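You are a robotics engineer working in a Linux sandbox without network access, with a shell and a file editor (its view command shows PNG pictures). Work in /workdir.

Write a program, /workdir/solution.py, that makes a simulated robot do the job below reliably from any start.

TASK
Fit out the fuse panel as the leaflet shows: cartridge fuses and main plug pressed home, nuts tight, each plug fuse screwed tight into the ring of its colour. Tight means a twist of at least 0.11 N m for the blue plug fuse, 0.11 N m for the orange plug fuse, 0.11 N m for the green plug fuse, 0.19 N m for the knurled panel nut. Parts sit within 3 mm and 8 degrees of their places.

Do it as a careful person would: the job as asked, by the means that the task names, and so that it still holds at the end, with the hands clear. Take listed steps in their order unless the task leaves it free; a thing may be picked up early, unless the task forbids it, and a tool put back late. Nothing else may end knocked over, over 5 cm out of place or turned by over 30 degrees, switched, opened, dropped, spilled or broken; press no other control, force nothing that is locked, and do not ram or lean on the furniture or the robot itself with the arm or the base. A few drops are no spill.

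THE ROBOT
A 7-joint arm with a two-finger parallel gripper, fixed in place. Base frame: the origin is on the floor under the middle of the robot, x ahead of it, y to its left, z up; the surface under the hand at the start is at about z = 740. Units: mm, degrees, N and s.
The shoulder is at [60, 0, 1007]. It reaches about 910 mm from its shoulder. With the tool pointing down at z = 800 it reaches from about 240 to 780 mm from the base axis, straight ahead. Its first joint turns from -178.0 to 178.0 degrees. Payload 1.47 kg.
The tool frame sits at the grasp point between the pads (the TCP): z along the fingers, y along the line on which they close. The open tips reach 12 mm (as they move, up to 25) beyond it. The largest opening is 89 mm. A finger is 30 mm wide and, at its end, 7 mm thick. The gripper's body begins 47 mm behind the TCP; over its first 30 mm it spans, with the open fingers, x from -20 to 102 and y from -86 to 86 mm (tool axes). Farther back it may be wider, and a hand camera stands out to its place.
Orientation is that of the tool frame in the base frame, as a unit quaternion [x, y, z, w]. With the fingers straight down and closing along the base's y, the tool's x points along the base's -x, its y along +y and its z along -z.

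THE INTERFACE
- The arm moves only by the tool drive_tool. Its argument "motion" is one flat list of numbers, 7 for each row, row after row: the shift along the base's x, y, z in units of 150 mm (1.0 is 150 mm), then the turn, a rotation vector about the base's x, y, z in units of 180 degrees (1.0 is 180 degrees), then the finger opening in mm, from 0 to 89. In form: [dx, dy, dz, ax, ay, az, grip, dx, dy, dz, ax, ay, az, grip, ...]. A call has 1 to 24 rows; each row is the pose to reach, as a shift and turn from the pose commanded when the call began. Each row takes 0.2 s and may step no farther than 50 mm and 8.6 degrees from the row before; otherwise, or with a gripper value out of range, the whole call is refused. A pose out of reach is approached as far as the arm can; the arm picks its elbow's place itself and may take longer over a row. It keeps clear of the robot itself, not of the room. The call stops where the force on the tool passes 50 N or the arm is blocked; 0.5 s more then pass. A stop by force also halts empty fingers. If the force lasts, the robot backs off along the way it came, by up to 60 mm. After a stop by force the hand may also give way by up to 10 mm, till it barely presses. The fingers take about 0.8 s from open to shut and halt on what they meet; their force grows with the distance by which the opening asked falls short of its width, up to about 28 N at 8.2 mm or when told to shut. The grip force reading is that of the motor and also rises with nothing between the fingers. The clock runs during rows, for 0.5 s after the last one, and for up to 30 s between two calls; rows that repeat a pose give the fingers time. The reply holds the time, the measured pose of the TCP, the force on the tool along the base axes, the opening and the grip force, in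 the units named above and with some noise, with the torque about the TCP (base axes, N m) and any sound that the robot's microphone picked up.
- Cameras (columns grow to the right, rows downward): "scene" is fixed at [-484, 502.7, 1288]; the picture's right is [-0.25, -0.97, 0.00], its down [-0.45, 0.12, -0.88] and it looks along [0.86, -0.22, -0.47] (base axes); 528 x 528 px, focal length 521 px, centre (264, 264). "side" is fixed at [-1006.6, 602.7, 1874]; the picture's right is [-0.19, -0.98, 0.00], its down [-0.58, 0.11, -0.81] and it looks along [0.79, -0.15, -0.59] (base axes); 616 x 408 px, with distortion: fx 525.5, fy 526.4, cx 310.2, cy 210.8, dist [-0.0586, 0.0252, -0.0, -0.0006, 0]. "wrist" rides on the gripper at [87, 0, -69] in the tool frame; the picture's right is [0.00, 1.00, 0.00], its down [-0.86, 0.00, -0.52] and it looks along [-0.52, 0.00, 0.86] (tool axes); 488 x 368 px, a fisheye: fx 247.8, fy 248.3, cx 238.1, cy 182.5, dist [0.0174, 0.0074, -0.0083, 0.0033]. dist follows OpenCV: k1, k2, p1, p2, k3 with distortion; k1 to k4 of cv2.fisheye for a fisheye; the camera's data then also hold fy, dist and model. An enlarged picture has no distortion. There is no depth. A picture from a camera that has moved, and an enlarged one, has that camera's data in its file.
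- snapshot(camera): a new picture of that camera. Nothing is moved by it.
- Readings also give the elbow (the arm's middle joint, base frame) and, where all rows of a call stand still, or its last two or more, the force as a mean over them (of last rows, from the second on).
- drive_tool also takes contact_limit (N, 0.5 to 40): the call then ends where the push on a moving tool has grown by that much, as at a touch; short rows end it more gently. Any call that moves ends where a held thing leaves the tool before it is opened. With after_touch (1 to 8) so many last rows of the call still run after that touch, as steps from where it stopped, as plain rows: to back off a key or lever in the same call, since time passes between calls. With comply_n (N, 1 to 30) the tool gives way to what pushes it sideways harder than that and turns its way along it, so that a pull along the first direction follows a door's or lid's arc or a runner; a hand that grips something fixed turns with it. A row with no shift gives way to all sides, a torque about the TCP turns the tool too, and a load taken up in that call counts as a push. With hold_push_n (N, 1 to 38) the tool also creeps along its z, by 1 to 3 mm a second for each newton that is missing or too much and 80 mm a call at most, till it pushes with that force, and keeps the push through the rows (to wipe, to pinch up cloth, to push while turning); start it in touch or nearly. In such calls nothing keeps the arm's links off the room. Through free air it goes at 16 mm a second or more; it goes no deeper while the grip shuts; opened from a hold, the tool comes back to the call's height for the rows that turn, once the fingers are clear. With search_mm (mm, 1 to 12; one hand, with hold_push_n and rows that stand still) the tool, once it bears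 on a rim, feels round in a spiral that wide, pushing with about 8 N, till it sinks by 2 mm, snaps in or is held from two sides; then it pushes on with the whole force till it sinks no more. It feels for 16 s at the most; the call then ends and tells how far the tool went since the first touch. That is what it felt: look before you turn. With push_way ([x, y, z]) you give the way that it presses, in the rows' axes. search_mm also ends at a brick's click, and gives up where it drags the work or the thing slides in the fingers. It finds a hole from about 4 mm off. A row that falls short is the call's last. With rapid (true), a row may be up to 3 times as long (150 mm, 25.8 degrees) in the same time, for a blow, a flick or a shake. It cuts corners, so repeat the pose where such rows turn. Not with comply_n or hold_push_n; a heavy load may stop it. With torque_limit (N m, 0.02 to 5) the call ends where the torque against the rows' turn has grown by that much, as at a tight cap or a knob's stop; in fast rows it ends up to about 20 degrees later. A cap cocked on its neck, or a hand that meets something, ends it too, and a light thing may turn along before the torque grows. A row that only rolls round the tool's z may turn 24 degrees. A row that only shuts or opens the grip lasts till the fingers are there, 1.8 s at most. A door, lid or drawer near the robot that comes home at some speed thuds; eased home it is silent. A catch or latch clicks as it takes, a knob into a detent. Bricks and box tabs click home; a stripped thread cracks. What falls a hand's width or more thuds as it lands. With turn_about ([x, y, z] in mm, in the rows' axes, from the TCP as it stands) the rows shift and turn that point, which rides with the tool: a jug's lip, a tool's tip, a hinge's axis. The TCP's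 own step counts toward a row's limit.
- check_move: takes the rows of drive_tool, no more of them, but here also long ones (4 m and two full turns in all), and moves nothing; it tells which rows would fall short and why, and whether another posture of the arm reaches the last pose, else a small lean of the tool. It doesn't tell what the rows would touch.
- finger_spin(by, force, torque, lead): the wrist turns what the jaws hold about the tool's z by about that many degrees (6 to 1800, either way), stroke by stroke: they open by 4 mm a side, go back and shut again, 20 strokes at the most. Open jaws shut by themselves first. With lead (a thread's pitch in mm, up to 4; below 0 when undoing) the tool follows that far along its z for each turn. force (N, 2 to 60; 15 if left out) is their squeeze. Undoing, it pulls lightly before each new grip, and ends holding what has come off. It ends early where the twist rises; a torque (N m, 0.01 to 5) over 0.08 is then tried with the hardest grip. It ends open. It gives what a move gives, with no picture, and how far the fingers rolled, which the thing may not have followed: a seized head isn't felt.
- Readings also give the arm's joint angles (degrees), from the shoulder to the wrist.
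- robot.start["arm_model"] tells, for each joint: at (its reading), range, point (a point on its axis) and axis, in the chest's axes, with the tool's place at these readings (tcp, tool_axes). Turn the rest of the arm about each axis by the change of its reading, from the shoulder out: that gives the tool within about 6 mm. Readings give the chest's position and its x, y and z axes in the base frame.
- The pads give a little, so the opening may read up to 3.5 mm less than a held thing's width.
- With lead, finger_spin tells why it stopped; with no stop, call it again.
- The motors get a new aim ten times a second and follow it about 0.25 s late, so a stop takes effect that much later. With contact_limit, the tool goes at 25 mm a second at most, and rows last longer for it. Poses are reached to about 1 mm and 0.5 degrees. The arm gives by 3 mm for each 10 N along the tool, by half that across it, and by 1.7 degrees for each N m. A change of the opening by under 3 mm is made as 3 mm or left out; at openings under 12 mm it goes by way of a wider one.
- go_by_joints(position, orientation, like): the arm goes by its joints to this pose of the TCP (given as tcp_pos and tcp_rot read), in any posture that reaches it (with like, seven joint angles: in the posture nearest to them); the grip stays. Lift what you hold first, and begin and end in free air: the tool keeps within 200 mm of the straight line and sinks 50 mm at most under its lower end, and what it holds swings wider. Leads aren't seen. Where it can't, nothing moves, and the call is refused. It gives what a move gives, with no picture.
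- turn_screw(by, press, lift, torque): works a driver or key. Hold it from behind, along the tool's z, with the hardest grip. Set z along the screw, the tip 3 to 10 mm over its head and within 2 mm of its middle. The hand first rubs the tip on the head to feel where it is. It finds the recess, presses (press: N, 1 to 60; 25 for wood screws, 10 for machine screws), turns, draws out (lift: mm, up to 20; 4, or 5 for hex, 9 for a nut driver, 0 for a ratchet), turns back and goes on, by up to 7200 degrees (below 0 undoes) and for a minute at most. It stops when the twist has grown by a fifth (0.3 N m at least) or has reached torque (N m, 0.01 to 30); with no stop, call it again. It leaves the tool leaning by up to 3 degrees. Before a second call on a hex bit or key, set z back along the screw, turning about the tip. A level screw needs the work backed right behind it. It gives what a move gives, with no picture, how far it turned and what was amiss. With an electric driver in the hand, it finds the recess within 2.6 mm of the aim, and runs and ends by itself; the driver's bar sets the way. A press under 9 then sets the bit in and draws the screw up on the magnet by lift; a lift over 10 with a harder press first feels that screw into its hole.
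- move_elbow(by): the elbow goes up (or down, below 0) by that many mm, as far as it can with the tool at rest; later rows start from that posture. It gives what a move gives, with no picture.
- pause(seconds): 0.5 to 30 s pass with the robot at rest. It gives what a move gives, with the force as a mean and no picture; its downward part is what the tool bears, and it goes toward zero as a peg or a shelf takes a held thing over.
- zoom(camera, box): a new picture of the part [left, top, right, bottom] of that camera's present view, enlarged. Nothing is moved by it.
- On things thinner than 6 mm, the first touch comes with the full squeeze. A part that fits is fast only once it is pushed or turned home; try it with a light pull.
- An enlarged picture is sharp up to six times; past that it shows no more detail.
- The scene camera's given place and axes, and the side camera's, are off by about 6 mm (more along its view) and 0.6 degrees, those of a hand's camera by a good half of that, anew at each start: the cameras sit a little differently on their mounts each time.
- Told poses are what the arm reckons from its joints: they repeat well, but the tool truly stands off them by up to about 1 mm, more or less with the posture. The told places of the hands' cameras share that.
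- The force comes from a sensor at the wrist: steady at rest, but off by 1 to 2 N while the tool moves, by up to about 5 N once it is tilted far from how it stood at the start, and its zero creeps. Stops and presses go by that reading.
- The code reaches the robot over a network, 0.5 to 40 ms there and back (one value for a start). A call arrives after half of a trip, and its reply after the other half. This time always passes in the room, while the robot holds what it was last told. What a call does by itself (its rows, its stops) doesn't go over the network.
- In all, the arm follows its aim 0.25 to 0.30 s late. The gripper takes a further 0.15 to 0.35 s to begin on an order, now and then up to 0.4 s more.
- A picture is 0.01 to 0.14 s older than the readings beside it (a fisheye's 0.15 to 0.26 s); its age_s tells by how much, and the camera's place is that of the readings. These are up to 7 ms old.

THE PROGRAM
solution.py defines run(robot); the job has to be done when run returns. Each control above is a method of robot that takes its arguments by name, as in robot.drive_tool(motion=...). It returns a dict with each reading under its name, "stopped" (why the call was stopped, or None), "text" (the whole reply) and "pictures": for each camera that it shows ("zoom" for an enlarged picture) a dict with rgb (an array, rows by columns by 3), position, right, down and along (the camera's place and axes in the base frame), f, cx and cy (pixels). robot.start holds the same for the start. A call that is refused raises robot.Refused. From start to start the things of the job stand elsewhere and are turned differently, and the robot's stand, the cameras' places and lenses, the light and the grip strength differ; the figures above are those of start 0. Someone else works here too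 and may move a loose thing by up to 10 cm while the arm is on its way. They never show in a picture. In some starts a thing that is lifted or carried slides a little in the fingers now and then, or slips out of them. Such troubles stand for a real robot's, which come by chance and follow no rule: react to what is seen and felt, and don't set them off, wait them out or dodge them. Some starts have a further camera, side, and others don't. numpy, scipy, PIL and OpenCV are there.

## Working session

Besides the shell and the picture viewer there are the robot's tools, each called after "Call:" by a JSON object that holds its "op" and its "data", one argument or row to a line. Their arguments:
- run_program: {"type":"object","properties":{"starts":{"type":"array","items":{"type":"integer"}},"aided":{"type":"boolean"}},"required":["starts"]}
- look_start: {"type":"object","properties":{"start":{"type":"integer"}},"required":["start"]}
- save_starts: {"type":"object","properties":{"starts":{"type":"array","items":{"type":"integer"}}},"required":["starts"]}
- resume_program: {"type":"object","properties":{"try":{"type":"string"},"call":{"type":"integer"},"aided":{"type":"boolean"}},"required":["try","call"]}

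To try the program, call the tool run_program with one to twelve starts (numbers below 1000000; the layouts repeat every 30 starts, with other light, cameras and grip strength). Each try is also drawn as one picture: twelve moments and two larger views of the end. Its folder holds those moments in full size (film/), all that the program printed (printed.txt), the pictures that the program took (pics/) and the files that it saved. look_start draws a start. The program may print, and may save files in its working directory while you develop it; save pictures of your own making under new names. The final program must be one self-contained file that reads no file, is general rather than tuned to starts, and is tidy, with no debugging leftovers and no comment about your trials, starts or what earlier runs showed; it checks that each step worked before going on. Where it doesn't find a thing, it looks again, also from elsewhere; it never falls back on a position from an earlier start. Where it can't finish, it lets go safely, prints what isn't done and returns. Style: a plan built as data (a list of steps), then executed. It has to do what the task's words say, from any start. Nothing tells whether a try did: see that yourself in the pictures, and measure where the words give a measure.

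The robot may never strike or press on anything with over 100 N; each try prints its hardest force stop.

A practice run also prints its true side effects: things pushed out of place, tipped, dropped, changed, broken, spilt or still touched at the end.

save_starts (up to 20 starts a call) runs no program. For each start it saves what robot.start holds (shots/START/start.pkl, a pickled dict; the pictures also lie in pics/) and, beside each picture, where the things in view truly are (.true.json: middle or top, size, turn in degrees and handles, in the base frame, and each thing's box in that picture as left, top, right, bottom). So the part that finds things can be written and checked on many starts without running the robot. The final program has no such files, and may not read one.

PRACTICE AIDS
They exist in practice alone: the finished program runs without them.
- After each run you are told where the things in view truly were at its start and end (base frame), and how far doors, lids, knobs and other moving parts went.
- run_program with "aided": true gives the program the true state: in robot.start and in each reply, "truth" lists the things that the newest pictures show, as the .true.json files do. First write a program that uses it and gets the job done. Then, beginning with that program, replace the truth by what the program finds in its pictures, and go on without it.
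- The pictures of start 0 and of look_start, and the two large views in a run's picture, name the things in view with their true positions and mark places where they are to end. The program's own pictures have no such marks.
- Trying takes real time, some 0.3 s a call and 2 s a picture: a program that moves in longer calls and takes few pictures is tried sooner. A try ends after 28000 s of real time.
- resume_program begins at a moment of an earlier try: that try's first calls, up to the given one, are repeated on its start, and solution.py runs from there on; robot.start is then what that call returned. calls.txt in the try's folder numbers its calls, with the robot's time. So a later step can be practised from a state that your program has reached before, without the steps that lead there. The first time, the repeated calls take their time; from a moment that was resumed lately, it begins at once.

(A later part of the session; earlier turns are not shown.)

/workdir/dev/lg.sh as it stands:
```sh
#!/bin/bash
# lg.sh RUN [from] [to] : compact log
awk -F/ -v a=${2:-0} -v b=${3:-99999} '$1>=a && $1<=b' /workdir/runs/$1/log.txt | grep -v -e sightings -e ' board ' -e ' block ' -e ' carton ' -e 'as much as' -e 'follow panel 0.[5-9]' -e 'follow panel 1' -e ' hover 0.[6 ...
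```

```bash
cd /workdir; cat src/z_dev.py; cat dev/drops.json; ls runs/052_start126 | head -80; wc -l src/*
```

```text
# ---------------------------------------------------------------- development only
import builtins, pickle, time, os, json
np.set_printoptions(precision=2, suppress=True, linewidth=200)
_dev = dict(log=None, trace=None, arm=None, n=0, t0=time.time(), truth={}, on=False)


def log(*a):
    s = ' '.join(f'{v:.2f}' if isinstance(v, (float, np.floating)) else str(v) for v in a)
    if not _dev['on']:
        if _dev.get('say'): builtins.print(s)
        return
    t = _dev['arm'].reply['t']
    for f in (_dev['log'], _dev['trace']): builtins.print(f'{t:.0f}/{time.time() - _dev["t0"]:.0f}', s, file=f, flush=True)


def print(*a):
    builtins.print(*a)
    if _dev['on']: log('>>', *a)


def six(pose):
    return np.r_[pose[:3, 3], turn_between(np.eye(4), pose)]


def trace(arm, rows, last, limits):
    if not _dev['on']: return
    r = arm.reply; known = ('t', 'tcp_pos', 'tcp_rot', 'contact_force', 'moment', 'width', 'grasp_force', 'joint angles', 'elbow', 'chest position', 'chest axes', "joints allow a turn about the tool's z of")
    extra = [l for l in r['text'].split('\n') if l.split(':')[0] not in known and not l.startswith('truth')]
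    builtins.print('   ', r['t'], len(rows), limits or '', 'p', arm.pose[:3, 3], 'lag', last[:3, 3] - arm.pose[:3, 3], 'F', r['contact_force'], 'Mz', r['moment'][2], 'w', r['width'], 'q', np.round(r['joint angles']).astype(int), extra, file=_dev['trace'], flush=True)
    odd = [l for l in extra if not l.startswith(('mean force', 'stops so far')) and 'as much as was asked' not in l and limits != 'elbow']
    if odd: log('      !', odd)


def draw(tag, views, shape, pose, stacked=False):
    if not _dev['on']: return
    ims = []
    for view in views[:5]:
        z = 2 if view.fisheye else 1
        im = np.ascontiguousarray(cv2.resize(view.picture['rgb'][:, :, ::-1], None, fx=z, fy=z, interpolation=cv2.INTER_CUBIC))
        m = edge_marks(view, ordered(shape, pose, view, stacked), pose, 0.7)
        for u, w in zip((view.project(carry(pose, m[:, :3])) + .5) * z - .5, m[:, 7]): cv2.circle(im, (int(u[0] * 16), int(u[1] * 16)), 14, (0, 255, 0) if w > .2 else (255, 0, 255), -1, cv2.LINE_AA, 4)
        ims.append(im)
    h = max(i.shape[0] for i in ims); _dev['n'] += 1
    cv2.imwrite(f'd{_dev["n"]:03d}_{_dev["arm"].reply["t"]:.0f}_{tag.split()[-1]}.jpg', np.hstack([np.pad(i, ((0, h - i.shape[0]), (0, 0), (0, 0))) for i in ims]), [1, 85])


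def keep(tag, views, bench, *more):
    if not _dev['on']: return
    _dev['n'] += 1
    pickle.dump(dict(views=[(v.picture, v.cover) for v in views], fix=views[0].eye.fix, wood=views[0].eye.wood, panel=bench.panel, fitted={k: (v[0].name, v[1]) for k, v in bench.fitted.items()}, more=more), open(f'k{_dev["n"]:03d}_{tag}.pkl', 'wb'))


def keep_measure(kind, shape, guesses, views, limit, spread, axes):
    if not _dev['on']: return
    vs = [({**v.picture, 'rgb': cv2.imencode('.png', v.picture['rgb'])[1]}, v.cover) for v in views]
    pickle.dump(dict(kind=kind.name, shape=shape, guesses=guesses, views=vs, limit=limit, spread=spread, axes=axes, fix=views[0].eye.fix, wood=views[0].eye.wood, truth=_dev['truth']), open(f'm{_dev["n"] + 1:03d}.pkl', 'wb'))


def report(handler, kind, pose):
    s = f'at {carry(inverse(handler.bench.panel), pose[:3, 3]).round(1)} tilt {angle(pose[:3, 2], UP):.1f}'
    name = {'nut': 'knurled panel nut', 'cover': 'panel cover'}.get(kind.name, kind.name)
    c = carry(pose, (0, 0, 11.3)) if kind is PANEL_COVER else pose[:3, 3]
    T = [t for t in _dev['truth'] if t['name'] == name]
    if T:
        t = min(T, key=lambda t: np.linalg.norm(c - t['centre'])); s += f' err {(c - t["centre"]).round(1)} t{t.get("tilt")}'
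    return s


def prepare(fitter, steps):
    _dev.update(on=True, log=open('log.txt', 'w'), trace=open('trace.txt', 'w'), arm=fitter.arm, t0=time.time())
    call = fitter.arm.call

    def spy(control, **kw):
        r = call(control, **kw)
        if 'truth' in r and r.get('pictures'): _dev['truth'] = r['truth']
        if control in ('zoom', 'snapshot'):
            p = list(r['pictures'].values())[0]; a = fitter.arm
            builtins.print('    pic', control, 'cam-reading', np.array(p['position']) - (a.pose @ fitter.camera.mount)[:3, 3], file=_dev['trace'], flush=True)
        return r
    fitter.arm.call = spy
    drops = json.load(open('/workdir/dev/drops.json')).get(','.join(f'{v:.0f}' for v in fitter.arm.robot.start['tcp_pos']), []) if os.path.exists('/workdir/dev/drops.json') else []
    plan = json.load(open('/workdir/dev/drops.json')).get('*', {})
    rng = np.random.default_rng(int(fitter.arm.robot.start['pictures']['wrist']['rgb'].sum()) + plan.get('seed', 0))
    drops += [[title, rng.uniform(a, b)] for title, a, b in plan.get('drops', [])]
    if 'pick' in plan: drops += plan['pick'][int(os.getcwd().split('start')[-1].split('/')[0]) % len(plan['pick'])] if 'start' in os.getcwd() else plan['pick'][int(rng.integers(len(plan['pick'])))]
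    if 'only' in plan: steps = [s for s in steps if s.title in plan['only']]
    if plan.get('resume'):
        attempt = fitter.attempt; fitter.attempt = lambda step, again: attempt(step, True)
    if 'board' in plan:
        begin = fitter.begin
        def spy_begin():
            begin(); x, y, yaw = plan['board']; fitter.bench.things['board'] = (BOARD, shift(x, y, BENCH) @ spin(z=yaw))
        fitter.begin = spy_begin
    if 'fail' in plan:
        feel_in = fitter.feel_in
        def spy_feel(step, goal):
            if plan['fail'].get(step.title, 0) > 0:
                plan['fail'][step.title] -= 1; return False
            return feel_in(step, goal)
        fitter.feel_in = spy_feel
    if 'push' in plan:
        choose_push, options, state = fitter.choose_push, fitter.push_options, dict(n=0)
        def spy_choose(kind, pose, cost, onward, terrain):
            if not drops and state['n'] < len(plan['push']) and kind is not PANEL_COVER:
                state['rub'] = plan['push'][state['n']]; state['n'] += 1; log('FORCED PUSH, true cost', cost); cost = np.inf
            else: state['rub'] = None
            return choose_push(kind, pose, cost, onward, terrain)
        def spy_options(kind, pose, start, touches, *more):
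            if state['rub'] is not None: touches = touches._replace(costs=touches.costs + 1e7 * (touches.presses != state['rub']))
            return options(kind, pose, start, touches, *more)
        fitter.choose_push, fitter.push_options = spy_choose, spy_options
    if 'attempts' in plan: fitter.ATTEMPTS = plan['attempts']
    log('drops', drops, os.getcwd())
    insert, travel, now = fitter.insert, fitter.travel, {}

    def spy_insert(step):
        now['title'] = step.title
        return insert(step)

    def spy_travel(goal, rest=1):
        title, arm = now.pop('title', None), fitter.arm
        hit = [d for d in drops if d[0] == title]
        if not hit: return travel(goal, rest)
        if len(hit[0]) > 2:
            drops.remove(hit[0]); x, y, z, yaw = hit[0][1:]; load = fitter.load
            at = fitter.bench.panel @ shift(x, y, z) @ spin(z=yaw) @ inverse(shift(*PLAN[[s.title for s in PLAN].index(title)].seat[:3, 3])) @ PLAN[[s.title for s in PLAN].index(title)].seat
            tool = load.kind.nearest(goal @ load.held, at) @ inverse(load.held)
            travel(shift(z=20) @ tool); arm.reach(tool, 3, contact_limit=3); arm.rest()
            log('TEST DROP', report(fitter, load.kind, arm.pose @ load.held))
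            arm.fingers(arm.width + 6); arm.reach(shift(z=25) @ arm.pose); arm.fingers(0)
            raise Trouble('test drop')
        drops.remove(hit[0]); arm.raise_elbow(); rows = fitter.route(goal)
        run = np.r_[0, np.cumsum([apart(a, b) for a, b in zip(rows, rows[1:])])]
        left = [np.hypot(*(r - goal)[:2, 3]) for r in rows]; hit[0][1] = min(hit[0][1], left[0] - 1)
        n = next(i for i, d in enumerate(left) if d <= hit[0][1])
        share = (left[n - 1] - hit[0][1]) / max(left[n - 1] - left[n], 1e-6) if n else 1
        part = line(rows[n - 1], rows[n], 2) if n else [rows[0]]
        arm.drive(rows[:n] + [part[min(len(part) - 1, int(share * len(part)))]] * 2)
        log('TEST DROP', report(fitter, fitter.load.kind, arm.pose @ fitter.load.held))
        arm.fingers(arm.width + 12); arm.fingers(0)
        raise Trouble('test drop')
    fitter.insert, fitter.travel = spy_insert, spy_travel
    return steps
{"*":{"only":["cover","nut 2"],"resume":true,"attempts":5}}
calls.txt
d001_51_panel.jpg
d003_62_fuse.jpg
d004_67_fuse.jpg
d005_73_fuse.jpg
d006_86_fuse.jpg
d007_86_panel.jpg
d008_116_panel.jpg
d009_116_fuse.jpg
d010_118_fuse.jpg
d011_122_fuse.jpg
d012_127_fuse.jpg
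d013_143_fuse.jpg
d014_143_panel.jpg
d015_173_panel.jpg
d016_173_fuse.jpg
d017_180_cover.jpg
d018_186_cover.jpg
d019_202_cover.jpg
d020_219_cover.jpg
d021_219_panel.jpg
d022_222_nut.jpg
d023_226_nut.jpg
d024_233_nut.jpg
d025_263_panel.jpg
d027_274_panel.jpg
d028_274_nut.jpg
d029_277_nut.jpg
d030_281_nut.jpg
d031_281_nut.jpg
d032_288_nut.jpg
d033_321_panel.jpg
d035_334_panel.jpg
d036_334_nut.jpg
d037_337_nut.jpg
d038_340_nut.jpg
d039_344_nut.jpg
d040_356_nut.jpg
d041_356_panel.jpg
d042_499_panel.jpg
d043_499_nut.jpg
d044_502_nut.jpg
d045_506_nut.jpg
d046_510_nut.jpg
d047_524_nut.jpg
d048_524_nut.jpg
d049_524_panel.jpg
d050_566_panel.jpg
d052_579_panel.jpg
d053_579_nut.jpg
d054_584_nut.jpg
d055_611_panel.jpg
d057_623_panel.jpg
d058_623_nut.jpg
d059_628_nut.jpg
d060_639_nut.jpg
d061_639_nut.jpg
d062_639_panel.jpg
d063_692_panel.jpg
d065_704_panel.jpg
d066_704_nut.jpg
d067_710_nut.jpg
d068_720_nut.jpg
d069_720_nut.jpg
d070_720_panel.jpg
d071_724_nut.jpg
d072_724_nut.jpg
d073_736_nut.jpg
d074_736_nut.jpg
d075_739_nut.jpg
d076_739_nut.jpg
d077_739_nut.jpg
d078_739_nut.jpg
d079_739_nut.jpg
d080_739_nut.jpg
d081_747_nut.jpg
d082_747_nut.jpg
d083_751_nut.jpg
d084_755_nut.jpg
d085_758_nut.jpg
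    97 src/a_geometry.py
   171 src/b_shapes.py
   391 src/c_vision.py
   203 src/d_parts.py
   315 src/e_motion.py
   169 src/f_bench.py
   614 src/g_handling.py
   336 src/h_fitting.py
   145 src/z_dev.py
  2441 total
```

```bash
cd /workdir; cat src/h_fitting.py
```

```text
# ---------------------------------------------------------------- fitting parts to the panel

@dataclass(frozen=True)
class Press:
    force: float


@dataclass(frozen=True)
class Screw:
    pitch: float
    torque: float
    lift: float  # how far the open fingers must rise to swing clear of the part's neighbours


@dataclass(frozen=True, eq=False)
class Step:
    title: str
    kind: Optional[Kind]  # None for the plug fuse of the ring's colour
    seat: np.ndarray  # the part's final pose in the panel's frame
    fasten: Union[Press, Screw, None] = None


class Fitter(Handler):
    """Carries out the steps of a plan."""

    ATTEMPTS = 16
    STROKE_END = 168.0  # the last joint's angle at the end of a stroke
    HOME = 2.5  # how far above its seat a fitted part may be measured

    def sight_panel(self, hidden):
        """The panel's pose as seen past the load. A grazing view only tells whether it is still in its place."""
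        bench, view = self.bench, self.camera.snapshot()
        view.cover.append(hidden)
        known, panel = bench.panel, bench.follow_panel([view])
        if panel is None:
            raise Trouble('the panel has moved')
        if angle(view.pose[:3, 2], -UP) > 58 and apart(panel, known) < 7:
            panel = bench.panel = known
        return panel

    def insert(self, step):
        """Puts the load into its seat and returns its pose there, or None if this grip will not do."""
        arm, bench, kind, load = self.arm, self.bench, step.kind, self.load
        for _ in range(3):
            seat = bench.panel @ step.seat
            tools, cost = self.seat_costs(kind, [inverse(load.held)], [load.width], seat, bench.terrain())
            if not np.isfinite(cost.min()):
                return None
            cost += 0.03 * np.abs(posture(tools).roll - arm.stance[5])
            self.travel(within_reach(shift(z=kind.entry + 24) @ tools[cheapest(cost)]), rest=2)
            self.check_load()
            pose = arm.pose @ load.held
            panel = bench.panel if kind is PANEL_COVER else self.sight_panel(carry(pose, kind.points))
            goal = kind.nearest(pose, panel @ step.seat) @ inverse(load.held)
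            if np.linalg.norm(turn_between(tools[cheapest(cost)], goal)) < 5 and self.feel_in(step, goal):
                return arm.pose @ load.held
        raise Trouble(f'the {kind.name} did not go in')

    def thread_takes(self):
        """Starts the load on its thread and tries it with a light pull."""
        arm = self.arm
        self.turn(arm.pose @ self.load.held, 60, 12, torque_limit=0.1)
        before = arm.pose
        arm.reach(shift(z=3) @ before, 1.5)
        taken = (arm.pose - before)[2, 3] < 1.5 and arm.force[2] < -2.5
        log('  pulled', (arm.pose - before)[2, 3], arm.force)  #DEV
        arm.drive(line(arm.aim, before, 8))
        return taken

    def feel_in(self, step, goal):
        """Lowers the load at the goal. If it lands on the rim, tries round the lowest landing so far."""
        arm, kind = self.arm, step.kind
        grid = spin(z=bearing(goal[:3, 0])) @ np.diag([0.9, 1.0, 1, 1])
        untried = list(carry(grid, [(along, across, 0) for along in range(-6, 7) for across in range(-3, 4)]))
        lowest = np.array([0, 0, np.inf])
        for _ in range(9):
            untried.sort(key=lambda offset: np.hypot(*(offset - lowest)[:2]))
            trial = shift(*untried.pop(0)) @ goal
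            over = shift(z=kind.entry + 2.5) @ trial
            for stop in (within_reach(shift(z=6.5) @ over), shift(z=3) @ over, over):
                if not arm.reach(stop, 8):
                    raise Trouble(f'the {kind.name} did not get over its seat')
            unloaded = arm.force
            start = arm.pose  #DEV
            arm.reach(shift(z=-4) @ trial, 1.3, contact_limit=3.5)
            if not arm.holding:
                raise Trouble(f'the {kind.name} has slipped out')
            log('  felt', (trial - goal)[:2, 3], 'height', arm.pose[2, 3] - goal[2, 3], 'side', (start[:3, 3] - goal[:3, 3])[:2], (arm.pose[:3, 3] - goal[:3, 3])[:2], arm.force)  #DEV
            landing = ((arm.bear(kind.push, unloaded) if kind.push else arm.pose) - goal)[:3, 3]
            doubtful = (abs(landing[2] - kind.inside) < 1.5 and isinstance(step.fasten, Screw)
                        and posture(arm.pose).lean < 15 and arm.joints[6] < 100)
            if self.thread_takes() if doubtful else landing[2] < kind.inside:
                return True
            if landing[2] < lowest[2] - 0.4:
                lowest = landing
            landed = arm.pose
            arm.reach(shift(z=4) @ landed, 4)
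            if (arm.force - unloaded)[2] < -4:  # it holds against the lift, so it has caught after all
                log('  caught', arm.force)  #DEV
                arm.drive(line(arm.aim, landed, 8))
                return True
        arm.reach(shift(z=14) @ arm.pose, 7)
        return False

    def bring(self, step, pose=None):
        """Fetches a part, takes a better hold of it if need be, and puts it into its seat."""
        for _ in range(4):
            pose = self.locate(step.kind) if pose is None else pose
            self.pick(step.kind, pose, self.bench.panel @ step.seat)
            pose = self.insert(step)
            if pose is not None:
                return pose
            self.set_down()
        raise Trouble(f'no grip takes the {step.kind.name} to its seat')

    def upright_tool(self, step, roll):
        """The plain grip, from straight above, on a seated part: the one nearest to this roll."""
        grip = min(step.kind.grips, key=lambda grip: grip.cost)
        tools = self.bench.panel @ step.seat @ np.array(step.kind.twins) @ grip.tool
        postures = posture(tools)
        unfit = (postures.lean > 3) | (np.abs(postures.roll) > self.STROKE_END)
        return tools[np.argmin(np.abs(postures.roll - roll) + 1000 * unfit)], grip.width

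    def press(self, step):
        """Presses a part home with the shut fingertips, which also tell how deep it sits."""
        arm = self.arm
        tool, _ = self.upright_tool(step, arm.stance[5])
        crown = carry(self.bench.panel @ step.seat, step.kind.points)[:, 2].max()
        tool[2, 3] = crown + tip_reach(0)
        self.travel(within_reach(shift(z=26) @ tool), rest=0)
        arm.fingers(0)
        arm.reach(shift(z=14) @ tool, 6, contact_limit=4)
        unloaded, snaps = arm.force, arm.snaps
        arm.reach(shift(z=-4) @ tool, 1.5, contact_limit=4)
        for force in (step.fasten.force, step.fasten.force + 10):
            height = arm.bear(force, unloaded)[2, 3] - tool[2, 3]
            log('  pressed', force, 'height', height, 'snaps', arm.snaps - snaps)  #DEV
            if arm.snaps > snaps:
                break
        self.withdraw()
        if not -3.5 < height < (3.5 if arm.snaps > snaps else 2.2):
            raise Trouble(f'the {step.kind.name} is not pressed home')

    def turn(self, axis, degrees, stride, pitch=0.0, **limits):
        """Turns the gripped part clockwise about the upright through `axis`; returns how far the hand went."""
        arm, before, joint = self.arm, self.arm.pose, self.arm.joints[6]
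        start = frame(before[:3, 3], arm.aim[:3, :3])
        if posture(start).lean < 1.2:
            axis = frame(axis[:3, 3], (start @ DOWN)[:3, :3])
        else:
            stride = min(stride, 8)
        if apart(arm.aim, start) > 1.5:
            arm.drive([start])
        count = max(1, int(np.ceil(degrees / stride)))
        arm.drive([axis @ shift(z=-pitch * turn / 360) @ spin(z=-turn) @ inverse(axis) @ start
                   for turn in np.arange(1, count + 1) * degrees / count], **limits)
        rolled = arm.joints[6] - joint
        return rolled + wrap(-turn_between(before, arm.pose)[2] - rolled)

    def turn_back(self, point, width, lift):
        """Opens the fingers and brings them square over the point again, with the wrist turned back."""
        arm = self.arm
        arm.fingers(width + self.RELEASE)
        clear = frame(point + lift * UP, plumb(arm.pose)[:3, :3])
        rows = [clear @ spin(z=-15 * row) for row in range(2 * int((arm.joints[6] + self.STROKE_END + 2) // 30) + 1)]
        if arm.drive(line(arm.aim, clear, 11) + rows):
            arm.reach(shift(z=-lift) @ rows[-1], 3, contact_limit=4)
        if np.linalg.norm(arm.pose[:3, 3] - point) > 2.8:
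            raise Trouble('the fingers met something')

    def tighten(self, axis, torque, zero):
        """Turns on in small steps while the part resists. True once it has borne more than the torque."""
        twists = []
        while len(twists) < 6 or (len(twists) < 34 and max(twists) > 0.08):
            self.turn(axis, 3, 3)
            twists.append(self.arm.twist - zero)
            log('    twist', twists[-1], self.arm.joints[6], self.arm.force, self.arm.pose[2, 3])  #DEV
            if sum(twists[-3:]) / 3 > torque + 0.06 or twists[-1] > torque + 0.17:
                return True
        # Where the pads slip over the corners of the head before that, the peaks tell.
        return np.mean(sorted(twists)[-3:]) > torque + 0.03

    def screw(self, step, pose):
        """Turns a part down its thread, stroke by stroke, until it is tight."""
        arm, kind, thread = self.arm, step.kind, step.fasten
        axis = self.bench.panel @ step.seat
        tool, width = self.upright_tool(step, -self.STROKE_END)
        left = pose[2, 3] - axis[2, 3]
        if self.load and posture(arm.pose).lean < 7 and apart(arm.pose, shift(z=left) @ tool) < 3:
            self.load = None
        else:
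            if self.load:
                self.let_go()
            arm.fingers(width + self.RELEASE)
            self.travel(within_reach(shift(z=left + 35) @ tool), rest=0)
            self.close_on(shift(z=left) @ tool, width)
        for _ in range(20):
            room, free = self.STROKE_END - arm.joints[6], (left - 1.5) / thread.pitch * 360
            degrees, stride = (min(room, free), 16) if free > 20 else (room, 7)
            went = self.turn(axis, degrees, stride, thread.pitch, torque_limit=0.1)
            left -= went * thread.pitch / 360
            log('  stroke', went, 'left', left, 'z', arm.pose[2, 3], 'off', (arm.pose - axis)[:2, 3], arm.force, 'twist', arm.twist, arm.width, arm.reply['grasp_force'], arm.reply['stopped'])  #DEV
            snug = bool(arm.reply['stopped']) or arm.twist > 0.14
            if left < -3.5 or not (snug or went > degrees - 20):
                break
            if snug or degrees > room - 30:
                self.turn_back(tool[:3, 3] + max(left, -1) * UP, width, thread.lift)
                zero = arm.mean_twist() if snug else 0
                self.shut_on(width)
                if snug and self.tighten(axis, thread.torque, zero):
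                    self.let_go()
                    return
        raise Trouble(f'the {kind.name} does not get tight')

    def inspect(self, step):
        """The pose of the part on or near the step's seat, or None. It is measured against the panel."""
        bench, kind = self.bench, step.kind
        seat = bench.panel @ step.seat
        if kind is PANEL_COVER:
            pose, views = self.examine_cover(seat)
            if pose is None or pose[2, 3] > seat[2, 3] + 5:
                return pose
            panel = bench.follow_panel(views, PANEL_CASE[:1] + moved(COVER_PLATE[:1], step.seat, True) + PANEL_TOPS)
        else:
            shown = [(look, points) for look, points in kind.shape
                     if seat[2, 3] < BENCH + RIM or carry(seat, points)[:, 2].max() > BENCH + COVER_TOP + 3]
            first = self.look_at(seat[:3, 3] + 8 * UP, kind.radius + 18)
            views = [first, self.look_at(seat[:3, 3] + 8 * UP, kind.radius + 18, first)]
            wide = self.camera.snapshot()
            wide.cover.append(carry(shift(z=3) @ seat, kind.points))
            panel = bench.follow_panel([wide])
            pose, quality = measure(kind, shown, [bench.panel @ step.seat], views, 9, (3, 3, 4, 6, 6, 6))
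            log('inspect', quality, report(self, kind, pose))  #DEV
            if quality < 0.3:
                return None
        return kind.tidy(pose if panel is None else bench.panel @ inverse(panel) @ pose)

    def sits(self, step, pose, highest):
        if pose is None:
            return False
        aside, above, askew = step.kind.miss(pose, self.bench.panel @ step.seat)
        log('  sits', aside, above, askew)  #DEV
        return aside < 2.5 and -3 < above < highest and askew < (2 if step.kind is PANEL_COVER else 7)

    def ring_colour(self, step):
        """The colour of the ring round a socket."""
        middle = self.bench.panel @ shift(*step.seat[:2, 3], COVER_TOP)
        ring = carry(middle, lathe((23.7, 0)))
        views = []
        for _ in range(2):
            views.append(self.look_at(middle[:3, 3], 45, *views))
            shares = {colour: sample(views[-1].look(colour), views[-1].project(ring)).mean() for colour in COLOURS}
            second, best = sorted(shares, key=shares.get)[-2:]
            log('ring', shares)  #DEV
            if shares[best] > shares[second] + 0.25:
                return best
        raise Trouble('the colour of the ring is not clear')

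    def attempt(self, step, again):
        bench, kind = self.bench, step.kind
        pose = self.inspect(step) if again else None
        if not self.sits(step, pose, kind.inside if step.fasten else self.HOME):
            pose = self.bring(step, pose)
        if isinstance(step.fasten, Screw):
            self.screw(step, pose)
        elif self.load:
            self.let_go()
        if isinstance(step.fasten, Press):
            self.press(step)
        bench.fitted[step.title] = (kind, step.seat)
        try:
            pose = self.inspect(step)
        finally:
            del bench.fitted[step.title]
        if not self.sits(step, pose, self.HOME):
            raise Trouble(f'the {kind.name} does not sit right')
        bench.forget(pose[:3, 3])
        bench.lost.clear()
        bench.fitted[step.title] = (kind, inverse(bench.panel) @ pose)
        if kind is PANEL_COVER:
            bench.cover = None

    def carry_out(self, step):
        """Does one step; after a mishap it frees the hand, looks round again and tries anew."""
        for number in range(self.ATTEMPTS):
            try:
                log('=====', step.title, number)  #DEV
                if number:
                    self.free_hand()
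                if self.bench is None:
                    self.begin()
                if number or not self.surveys:
                    self.survey()
                if step.kind is None:
                    step = replace(step, kind=PLUG_FUSES[self.ring_colour(step)])
                self.attempt(step, number > 0)
                return True
            except MISHAPS as mishap:
                print(f'{step.title}: {mishap}')
        return False

    def finish(self):
        """Lets go of anything held and takes the hand well clear of the work."""
        try:
            self.free_hand()
            if self.bench is not None:
                self.travel(self.hub())
        except MISHAPS as mishap:
            print(f'while clearing the hand: {mishap}')


# ---------------------------------------------------------------- the job

PLAN = [
    *[Step(f'cartridge fuse {number}', CARTRIDGE_FUSE, shift(*at, 23) @ spin(y=90), Press(force=15))
      for number, at in enumerate(CLIPS, 1)],
    Step('cover', PANEL_COVER, shift(z=RIM)),
    *[Step(f'nut {number}', PANEL_NUT, shift(*at, 44.3), Screw(pitch=1.0, torque=0.19, lift=0))
      for number, at in enumerate(STUDS, 1)],
    *[Step(f'plug fuse {number}', None, shift(*at, 35), Screw(pitch=3.6, torque=0.11, lift=19))
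      for number, at in enumerate(SOCKETS, 1)],
    Step('main plug', PLUG, shift(*MAIN_SOCKET, 45) @ spin(z=90), Press(force=22)),
]


def run(robot):
    fitter = Fitter(robot)
    remaining = list(PLAN)
    remaining = prepare(fitter, remaining)  #DEV
    while remaining and fitter.carry_out(remaining[0]):
        print(f'done: {remaining.pop(0).title}')
    fitter.finish()
    if remaining:
        print('not done: ' + ', '.join(step.title for step in remaining))
```

```bash
cd /workdir; cat src/f_bench.py; grep -n "def begin" -A32 src/g_handling.py
```

```text
# ---------------------------------------------------------------- what is known of the bench

LEVEL = (4, 4, 0.01, 0.01, 0.01, 4)  # the spread of something that lies flat


@dataclass(eq=False)
class Sighting:
    kind: Kind
    point: np.ndarray
    contrast: float

    def solid(self, floor):
        """About the room that the part takes up."""
        top = floor.rest_point(self.point, self.kind)[2] + self.kind.stature / 2
        return lathe((self.kind.marks[0][0][1] + 5, top), at=self.point[:2], sides=12)


def find_cover_roughly(views):
    """Where the cover lies, from pictures taken anywhere, and how sure that is."""
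    charts = [Chart([view], shift(380, 150, BENCH + 3), (520, 650), 5) for view in views]
    return best_match(charts, standing_on('wood', COVER_PLATE, 18), range(0, 360, 7))


class Bench:
    """The panel, the things around it and where loose parts were seen."""

    def __init__(self, panel):
        self.panel, self.wall = panel, None
        self.cover = None  # its pose, while it lies neither in the hand nor on its seat
        self.fitted = {}  # by step: (kind, pose in the panel's frame)
        self.things = {}  # by name: (shape, pose)
        self.tall, self.screens, self.sightings, self.barren = [], [], [], []
        self.lost = []  # where a part has left the hand during the present step
        self.spots = []  # (pose, how much of the bench's own wood shows round it)

    def chart(self, views, height, step=4):
        chart = Chart(views, self.panel @ shift(-50, -40, height), (540, 270), step)
        if self.wall is not None:
            chart.seen *= carry(inverse(self.wall), chart.points)[..., 0] < -2
        return chart

    def panel_shape(self):
        lids = [pose for kind, pose in self.fitted.values() if kind is PANEL_COVER]
        shape = PANEL
        if lids:
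            shape = PANEL_CASE[:1] + moved(COVER_PLATE, lids[0]) + PANEL_TOPS + moved(COVER_HANDLE, lids[0], True)
        return shape + [piece for kind, pose in self.fitted.values()
                        if kind is not PANEL_COVER and (pose[2, 3] > RIM or not lids)
                        for piece in moved(kind.shape, pose, plain=True)]

    def search_panel(self, views, headings):
        shape = standing_on('wood', [piece for piece in self.panel_shape() if piece[0] != 'dark'], 18)
        score, pose = best_match([self.chart(views, 30)], shape, headings)
        log('search panel', score, pose[:3, 3])  #DEV
        if score < 0.2:
            raise Trouble('the panel is not to be seen')
        self.panel = pose @ shift(z=-30)

    def follow_panel(self, views, shape=None):
        """The panel's pose as these views show it, or None. Keeps its place on the bench up to date."""
        shape = shape or self.panel_shape()
        pose, fit = refine(shape, self.panel, views, (3, 3, 1.5, 0.25, 0.25, 1),
                           (5, 3.5, 2, 1.2, 0.8, 0.6), axes=self.panel)
        log('follow panel', fit, six(inverse(self.panel) @ pose))  #DEV
        draw('panel', views, shape, pose)  #DEV
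        if fit < 0.4:
            return None
        self.panel = shift(*pose[:2, 3], self.panel[2, 3]) @ spin(z=bearing(pose[:3, 0]))
        return pose

    def map_room(self, views):
        """Finds the wall and the leaflet, the two tall things near the work."""
        chart = Chart(views, self.panel @ shift(340, -50), (160, 180), 2)
        rise = cv2.Sobel(cv2.GaussianBlur(chart.look('pale'), (0, 0), 1.5), -1, 1, 0)
        rise *= cv2.erode(chart.seen, np.ones((9, 9)))
        foot = carry(inverse(self.panel), chart.points[np.arange(len(rise)), rise.argmax(axis=1)])
        slope, distance = siegelslopes(foot[:, 0], foot[:, 1])
        self.wall = self.panel @ shift(distance) @ spin(z=-np.degrees(np.arctan(slope)))
        _, leaflet = best_match([Chart(views, self.panel @ shift(0, 140), (400, 130), 3)],
                                LEAFLET_FOOT, np.arange(-24, 25, 2))
        leaflet, _ = refine(LEAFLET, leaflet, views, (10, 10, 0.01, 0.01, 0.01, 2), (12, 8, 4, 2))
        unseen = carry(self.panel, slab((-900, 600), (250, 700), (300,)))
        self.tall = [unseen, carry(self.wall, slab((0, 400), (-700, 700), (900,))),
                     *[carry(leaflet, solid) for solid in LEAFLET_SOLIDS]]
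        self.screens = [carry(leaflet, LEAFLET_BODY)]
        log('wall', distance, slope, 'leaflet', six(inverse(self.panel) @ leaflet))  #DEV

    def map_things(self, views):
        """Finds the low things that the hand has to keep clear of."""
        for name, shape, sign, height, headings in (
                ('board', BOARD, BOARD_SIGN, 21, range(-30, 31, 5)),
                ('block', BLOCK, standing_on(None, BLOCK, 15), 22, range(-42, 45, 7)),
                ('carton', CARTON, standing_on('wood', CARTON, 15), 19, range(-90, 90, 12))):
            score, pose = best_match([self.chart(views, height)], sign, headings)
            guesses = [pose @ shift(z=-height)] if score > 0.25 else []
            guesses += [self.things[name][1]] if name in self.things else []
            if guesses:
                pose, fit = max((refine(shape, guess, views, LEVEL, (12, 8, 5, 3, 2)) for guess in guesses),
                                key=lambda entry: entry[1])
                if fit > 0.5 or name not in self.things:
                    self.things[name] = (shape, pose)
                log(name, score, fit, six(inverse(self.panel) @ pose))  #DEV

    def find_cover(self, views):
        """Finds the loose cover, on the bench, on the case or leaning against it."""
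        sign = standing_on(None, COVER_PLATE, 18)
        _, pose = max((best_match([self.chart(views, height, 5)], sign, range(0, 360, 8))
                       for height in (3, 22, COVER_TOP + 8)), key=lambda entry: entry[0])
        pose, fit = max((refine(COVER, pose @ spin(x=tilt) @ shift(z=-3), views, (8, 8, 20, 6, 6, 5),
                                (12, 9, 6, 4, 2, 1.5)) for tilt in (0, -20, 20)), key=lambda entry: entry[1])
        self.cover = pose if fit > 0.4 else None
        log('cover', fit, six(inverse(self.panel) @ pose))  #DEV

    def spot_parts(self, views):
        """Lists the places that look like loose parts. What a surer kind explains counts for less."""
        taken = [(kind, (self.panel @ pose)[:3, 3]) for kind, pose in self.fitted.values()]
        self.sightings = []
        for kind in KINDS:
            chart = self.chart(views, 0.7 * kind.stature + 5, 2.5)
            others = [sighting.point for sighting in self.sightings if sighting.contrast > 0.2]
            for rank, marks in enumerate(kind.marks):
                for contrast, point in sorted(chart.blobs(marks), key=lambda blob: -blob[0])[:6]:
                    known = [at for other, at in taken if other is kind or at[2] > BENCH + COVER_TOP]
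                    known += [sighting.point for sighting in self.sightings if sighting.kind is kind]
                    if not near(point, known, 24) and carry(inverse(self.panel), point)[0] > -540:
                        doubt = (rank + within_outline(point, self.panel) + near(point, others, 24)
                                 + 2 * near(point, self.barren, 15))
                        self.sightings.append(Sighting(kind, point, contrast * 0.3 ** doubt))
        log('sightings', [(s.kind.name[:5], round(float(s.contrast), 2), *carry(inverse(self.panel), s.point)[:2].round().astype(int).tolist()) for s in self.sightings if s.contrast > .12])  #DEV

    def map_spots(self, views):
        """Lists the places where a part might be set down."""
        chart = self.chart(views, 0)
        wood = chart.mean('wood', np.ones((17, 17)))
        x, y, _ = np.moveaxis(carry(inverse(self.panel), chart.points[::5, ::5]), 2, 0)
        chosen = (x > -410) & (x < 340) & (y > -180) & (y < 95)
        self.spots = [(self.panel @ shift(*at), share)
                      for *at, share in zip(x[chosen], y[chosen], wood[::5, ::5][chosen])]

    def is_fitted(self, point):
        return any(np.linalg.norm(carry(self.panel, pose[:3, 3]) - point) < 12 for _, pose in self.fitted.values())

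    def forget(self, point):
        self.sightings = [sighting for sighting in self.sightings if not near(sighting.point, [point], 28)]

    def terrain(self, but=None):
        """The map of everything on the bench but the loose part at that place."""
        solids = self.tall + [carry(self.panel, solid) for solid in PANEL_SOLIDS]
        solids += [carry(pose, points) for shape, pose in self.things.values() for _, points in shape]
        placed = [(kind, self.panel @ pose) for kind, pose in self.fitted.values()]
        if self.cover is not None and (but is None or not near(but, [self.cover[:3, 3]], 20)):
            placed.append((PANEL_COVER, self.cover))
        solids += [carry(pose, points) for kind, pose in placed for _, points in kind.shape]
        floor = Terrain(self.panel, solids)
        loose = [seen.solid(floor) for seen in self.sightings
                 if seen.contrast > 0.12 and not within_outline(seen.point, self.panel)
                 and (but is None or not near(but, [seen.point], 28))]
        return Terrain(self.panel, solids, loose)


def within_outline(point, pose):
    """Whether the point lies over the panel, or the cover, at this pose."""
    return bool(np.all(np.abs(carry(inverse(pose), point)[:2]) < (152, 66)))


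def near(point, others, distance):
    return any(np.hypot(*(point - other)[:2]) < distance for other in others)
159:    def begin(self):
160-        """Finds the work, takes the hand to a safe place over it and learns how its camera sits."""
161-        arm, camera = self.arm, self.camera
162-        fixed = [View(picture, Eye(picture)) for name, picture in arm.reply['pictures'].items() if name != 'wrist']
163-        views = [camera.first] + fixed
164-        score, cover = find_cover_roughly(views)
165-        for turn in (70, 70, 70):
166-            log('cover roughly', score, cover[:3, 3], bearing(cover[:3, 0]))  #DEV
167-            if score > 0.15:
168-                break
169-            here = arm.stance
170-            drawn_in = np.r_[here[:3] - 0.15 * (here[:3] - SHOULDER) * (1, 1, 0), here[3:]]
171-            arm.drive(glide([here, drawn_in, drawn_in - np.sign(here[5]) * turn * np.eye(6)[5]]))
172-            score, cover = find_cover_roughly([camera.snapshot()] + fixed)
173-        if cover[:3, 1] @ outward(cover[:3, 3]) < 0:
174-            cover = cover @ spin(z=180)
175-        self.bench = bench = Bench(cover @ shift(0, 175, -3))
176-        here, end = arm.stance, stance(self.overhead(-40, -110))
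177-        aside = np.r_[here[:3] + np.clip((end[:3] - here[:3]) * (1, 1, 0), -70, 70), here[3:]]
178-        over = np.r_[end[:2], max(here[2], end[2]), 0, 0, end[5]]
179-        arm.fingers(50)
180-        if not arm.drive(glide([here, aside, over])):
181-            raise Trouble('the arm could not leave its start')
182-        if max(abs(arm.joints[2]), abs(arm.joints[4]) - 20) > 35:
183-            arm.unwind(arm.aim)
184-        arm.fingers(89)
185-        arm.drive(glide([arm.stance, end]) + [from_stance(end)] * 2)
186-        view = camera.snapshot()
187-        camera.eye.learn_wood(view.picture['rgb'].reshape(-1, 3))
188-        bench.search_panel([view], range(0, 360, 6))
189-
190-    def overhead(self, x, y):
191-        """The pose in which the camera looks straight down on this place of the panel's frame."""
```

```bash
cd /workdir; ls runs/052_start126/k*; sed -n 305,316p runs/052_start126/calls.txt | cut -c1-200; bash dev/lg.sh 052_start126 255 345 200
```

```text
runs/052_start126/k002_survey.pkl
runs/052_start126/k026_survey.pkl
runs/052_start126/k034_survey.pkl
runs/052_start126/k051_survey.pkl
runs/052_start126/k056_survey.pkl
runs/052_start126/k064_survey.pkl
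runs/052_start126/k090_survey.pkl
runs/052_start126/k098_survey.pkl
runs/052_start126/k120_survey.pkl
runs/052_start126/k128_survey.pkl
runs/052_start126/k136_survey.pkl
runs/052_start126/k144_survey.pkl
runs/052_start126/k182_survey.pkl
runs/052_start126/k204_survey.pkl
runs/052_start126/k212_survey.pkl
runs/052_start126/k275_survey.pkl
runs/052_start126/k305_survey.pkl
runs/052_start126/k327_survey.pkl
305 492.5 s drive_tool
306 493.9 s drive_tool
307 495.3 s drive_tool
308 495.4 s zoom
309 499.1 s drive_tool
310 499.1 s zoom
311 499.1 s snapshot
312 502.5 s drive_tool
313 502.5 s zoom
314 506.3 s drive_tool
315 506.3 s zoom
316 508.3 s drive_tool
274 inspect 0.15 at [-138.1 -0.6 53.3] tilt 14.7
277 examine nut 0.84 at [-270.6 161.7 5.] tilt 1.1
281 examine nut 0.87 at [-269.4 162.8 7.2] tilt 179.4
281 grip cost 577.06 width 23.70 gap 16 pitch 140.00 posture [560. 17. 63. 40. -32.]
297 rest [104. 0. 0.] 27.55
302 ! ['STOP
302 >> nut 1: the arm did not get there (STOP
302 ===== nut 1 2
334 inspect 0.10 at [-135.2 -1.8 45.7] tilt 9.5
337 examine nut 0.87 at [-336.6 -91.1 7.8] tilt 1.2
340 examine nut 0.89 at [-336.6 -91. 7.8] tilt 1.1
340 grip cost -13.03 width 23.70 gap 16 pitch 0.00 posture [408. 33. -66. 0. -0.]
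```

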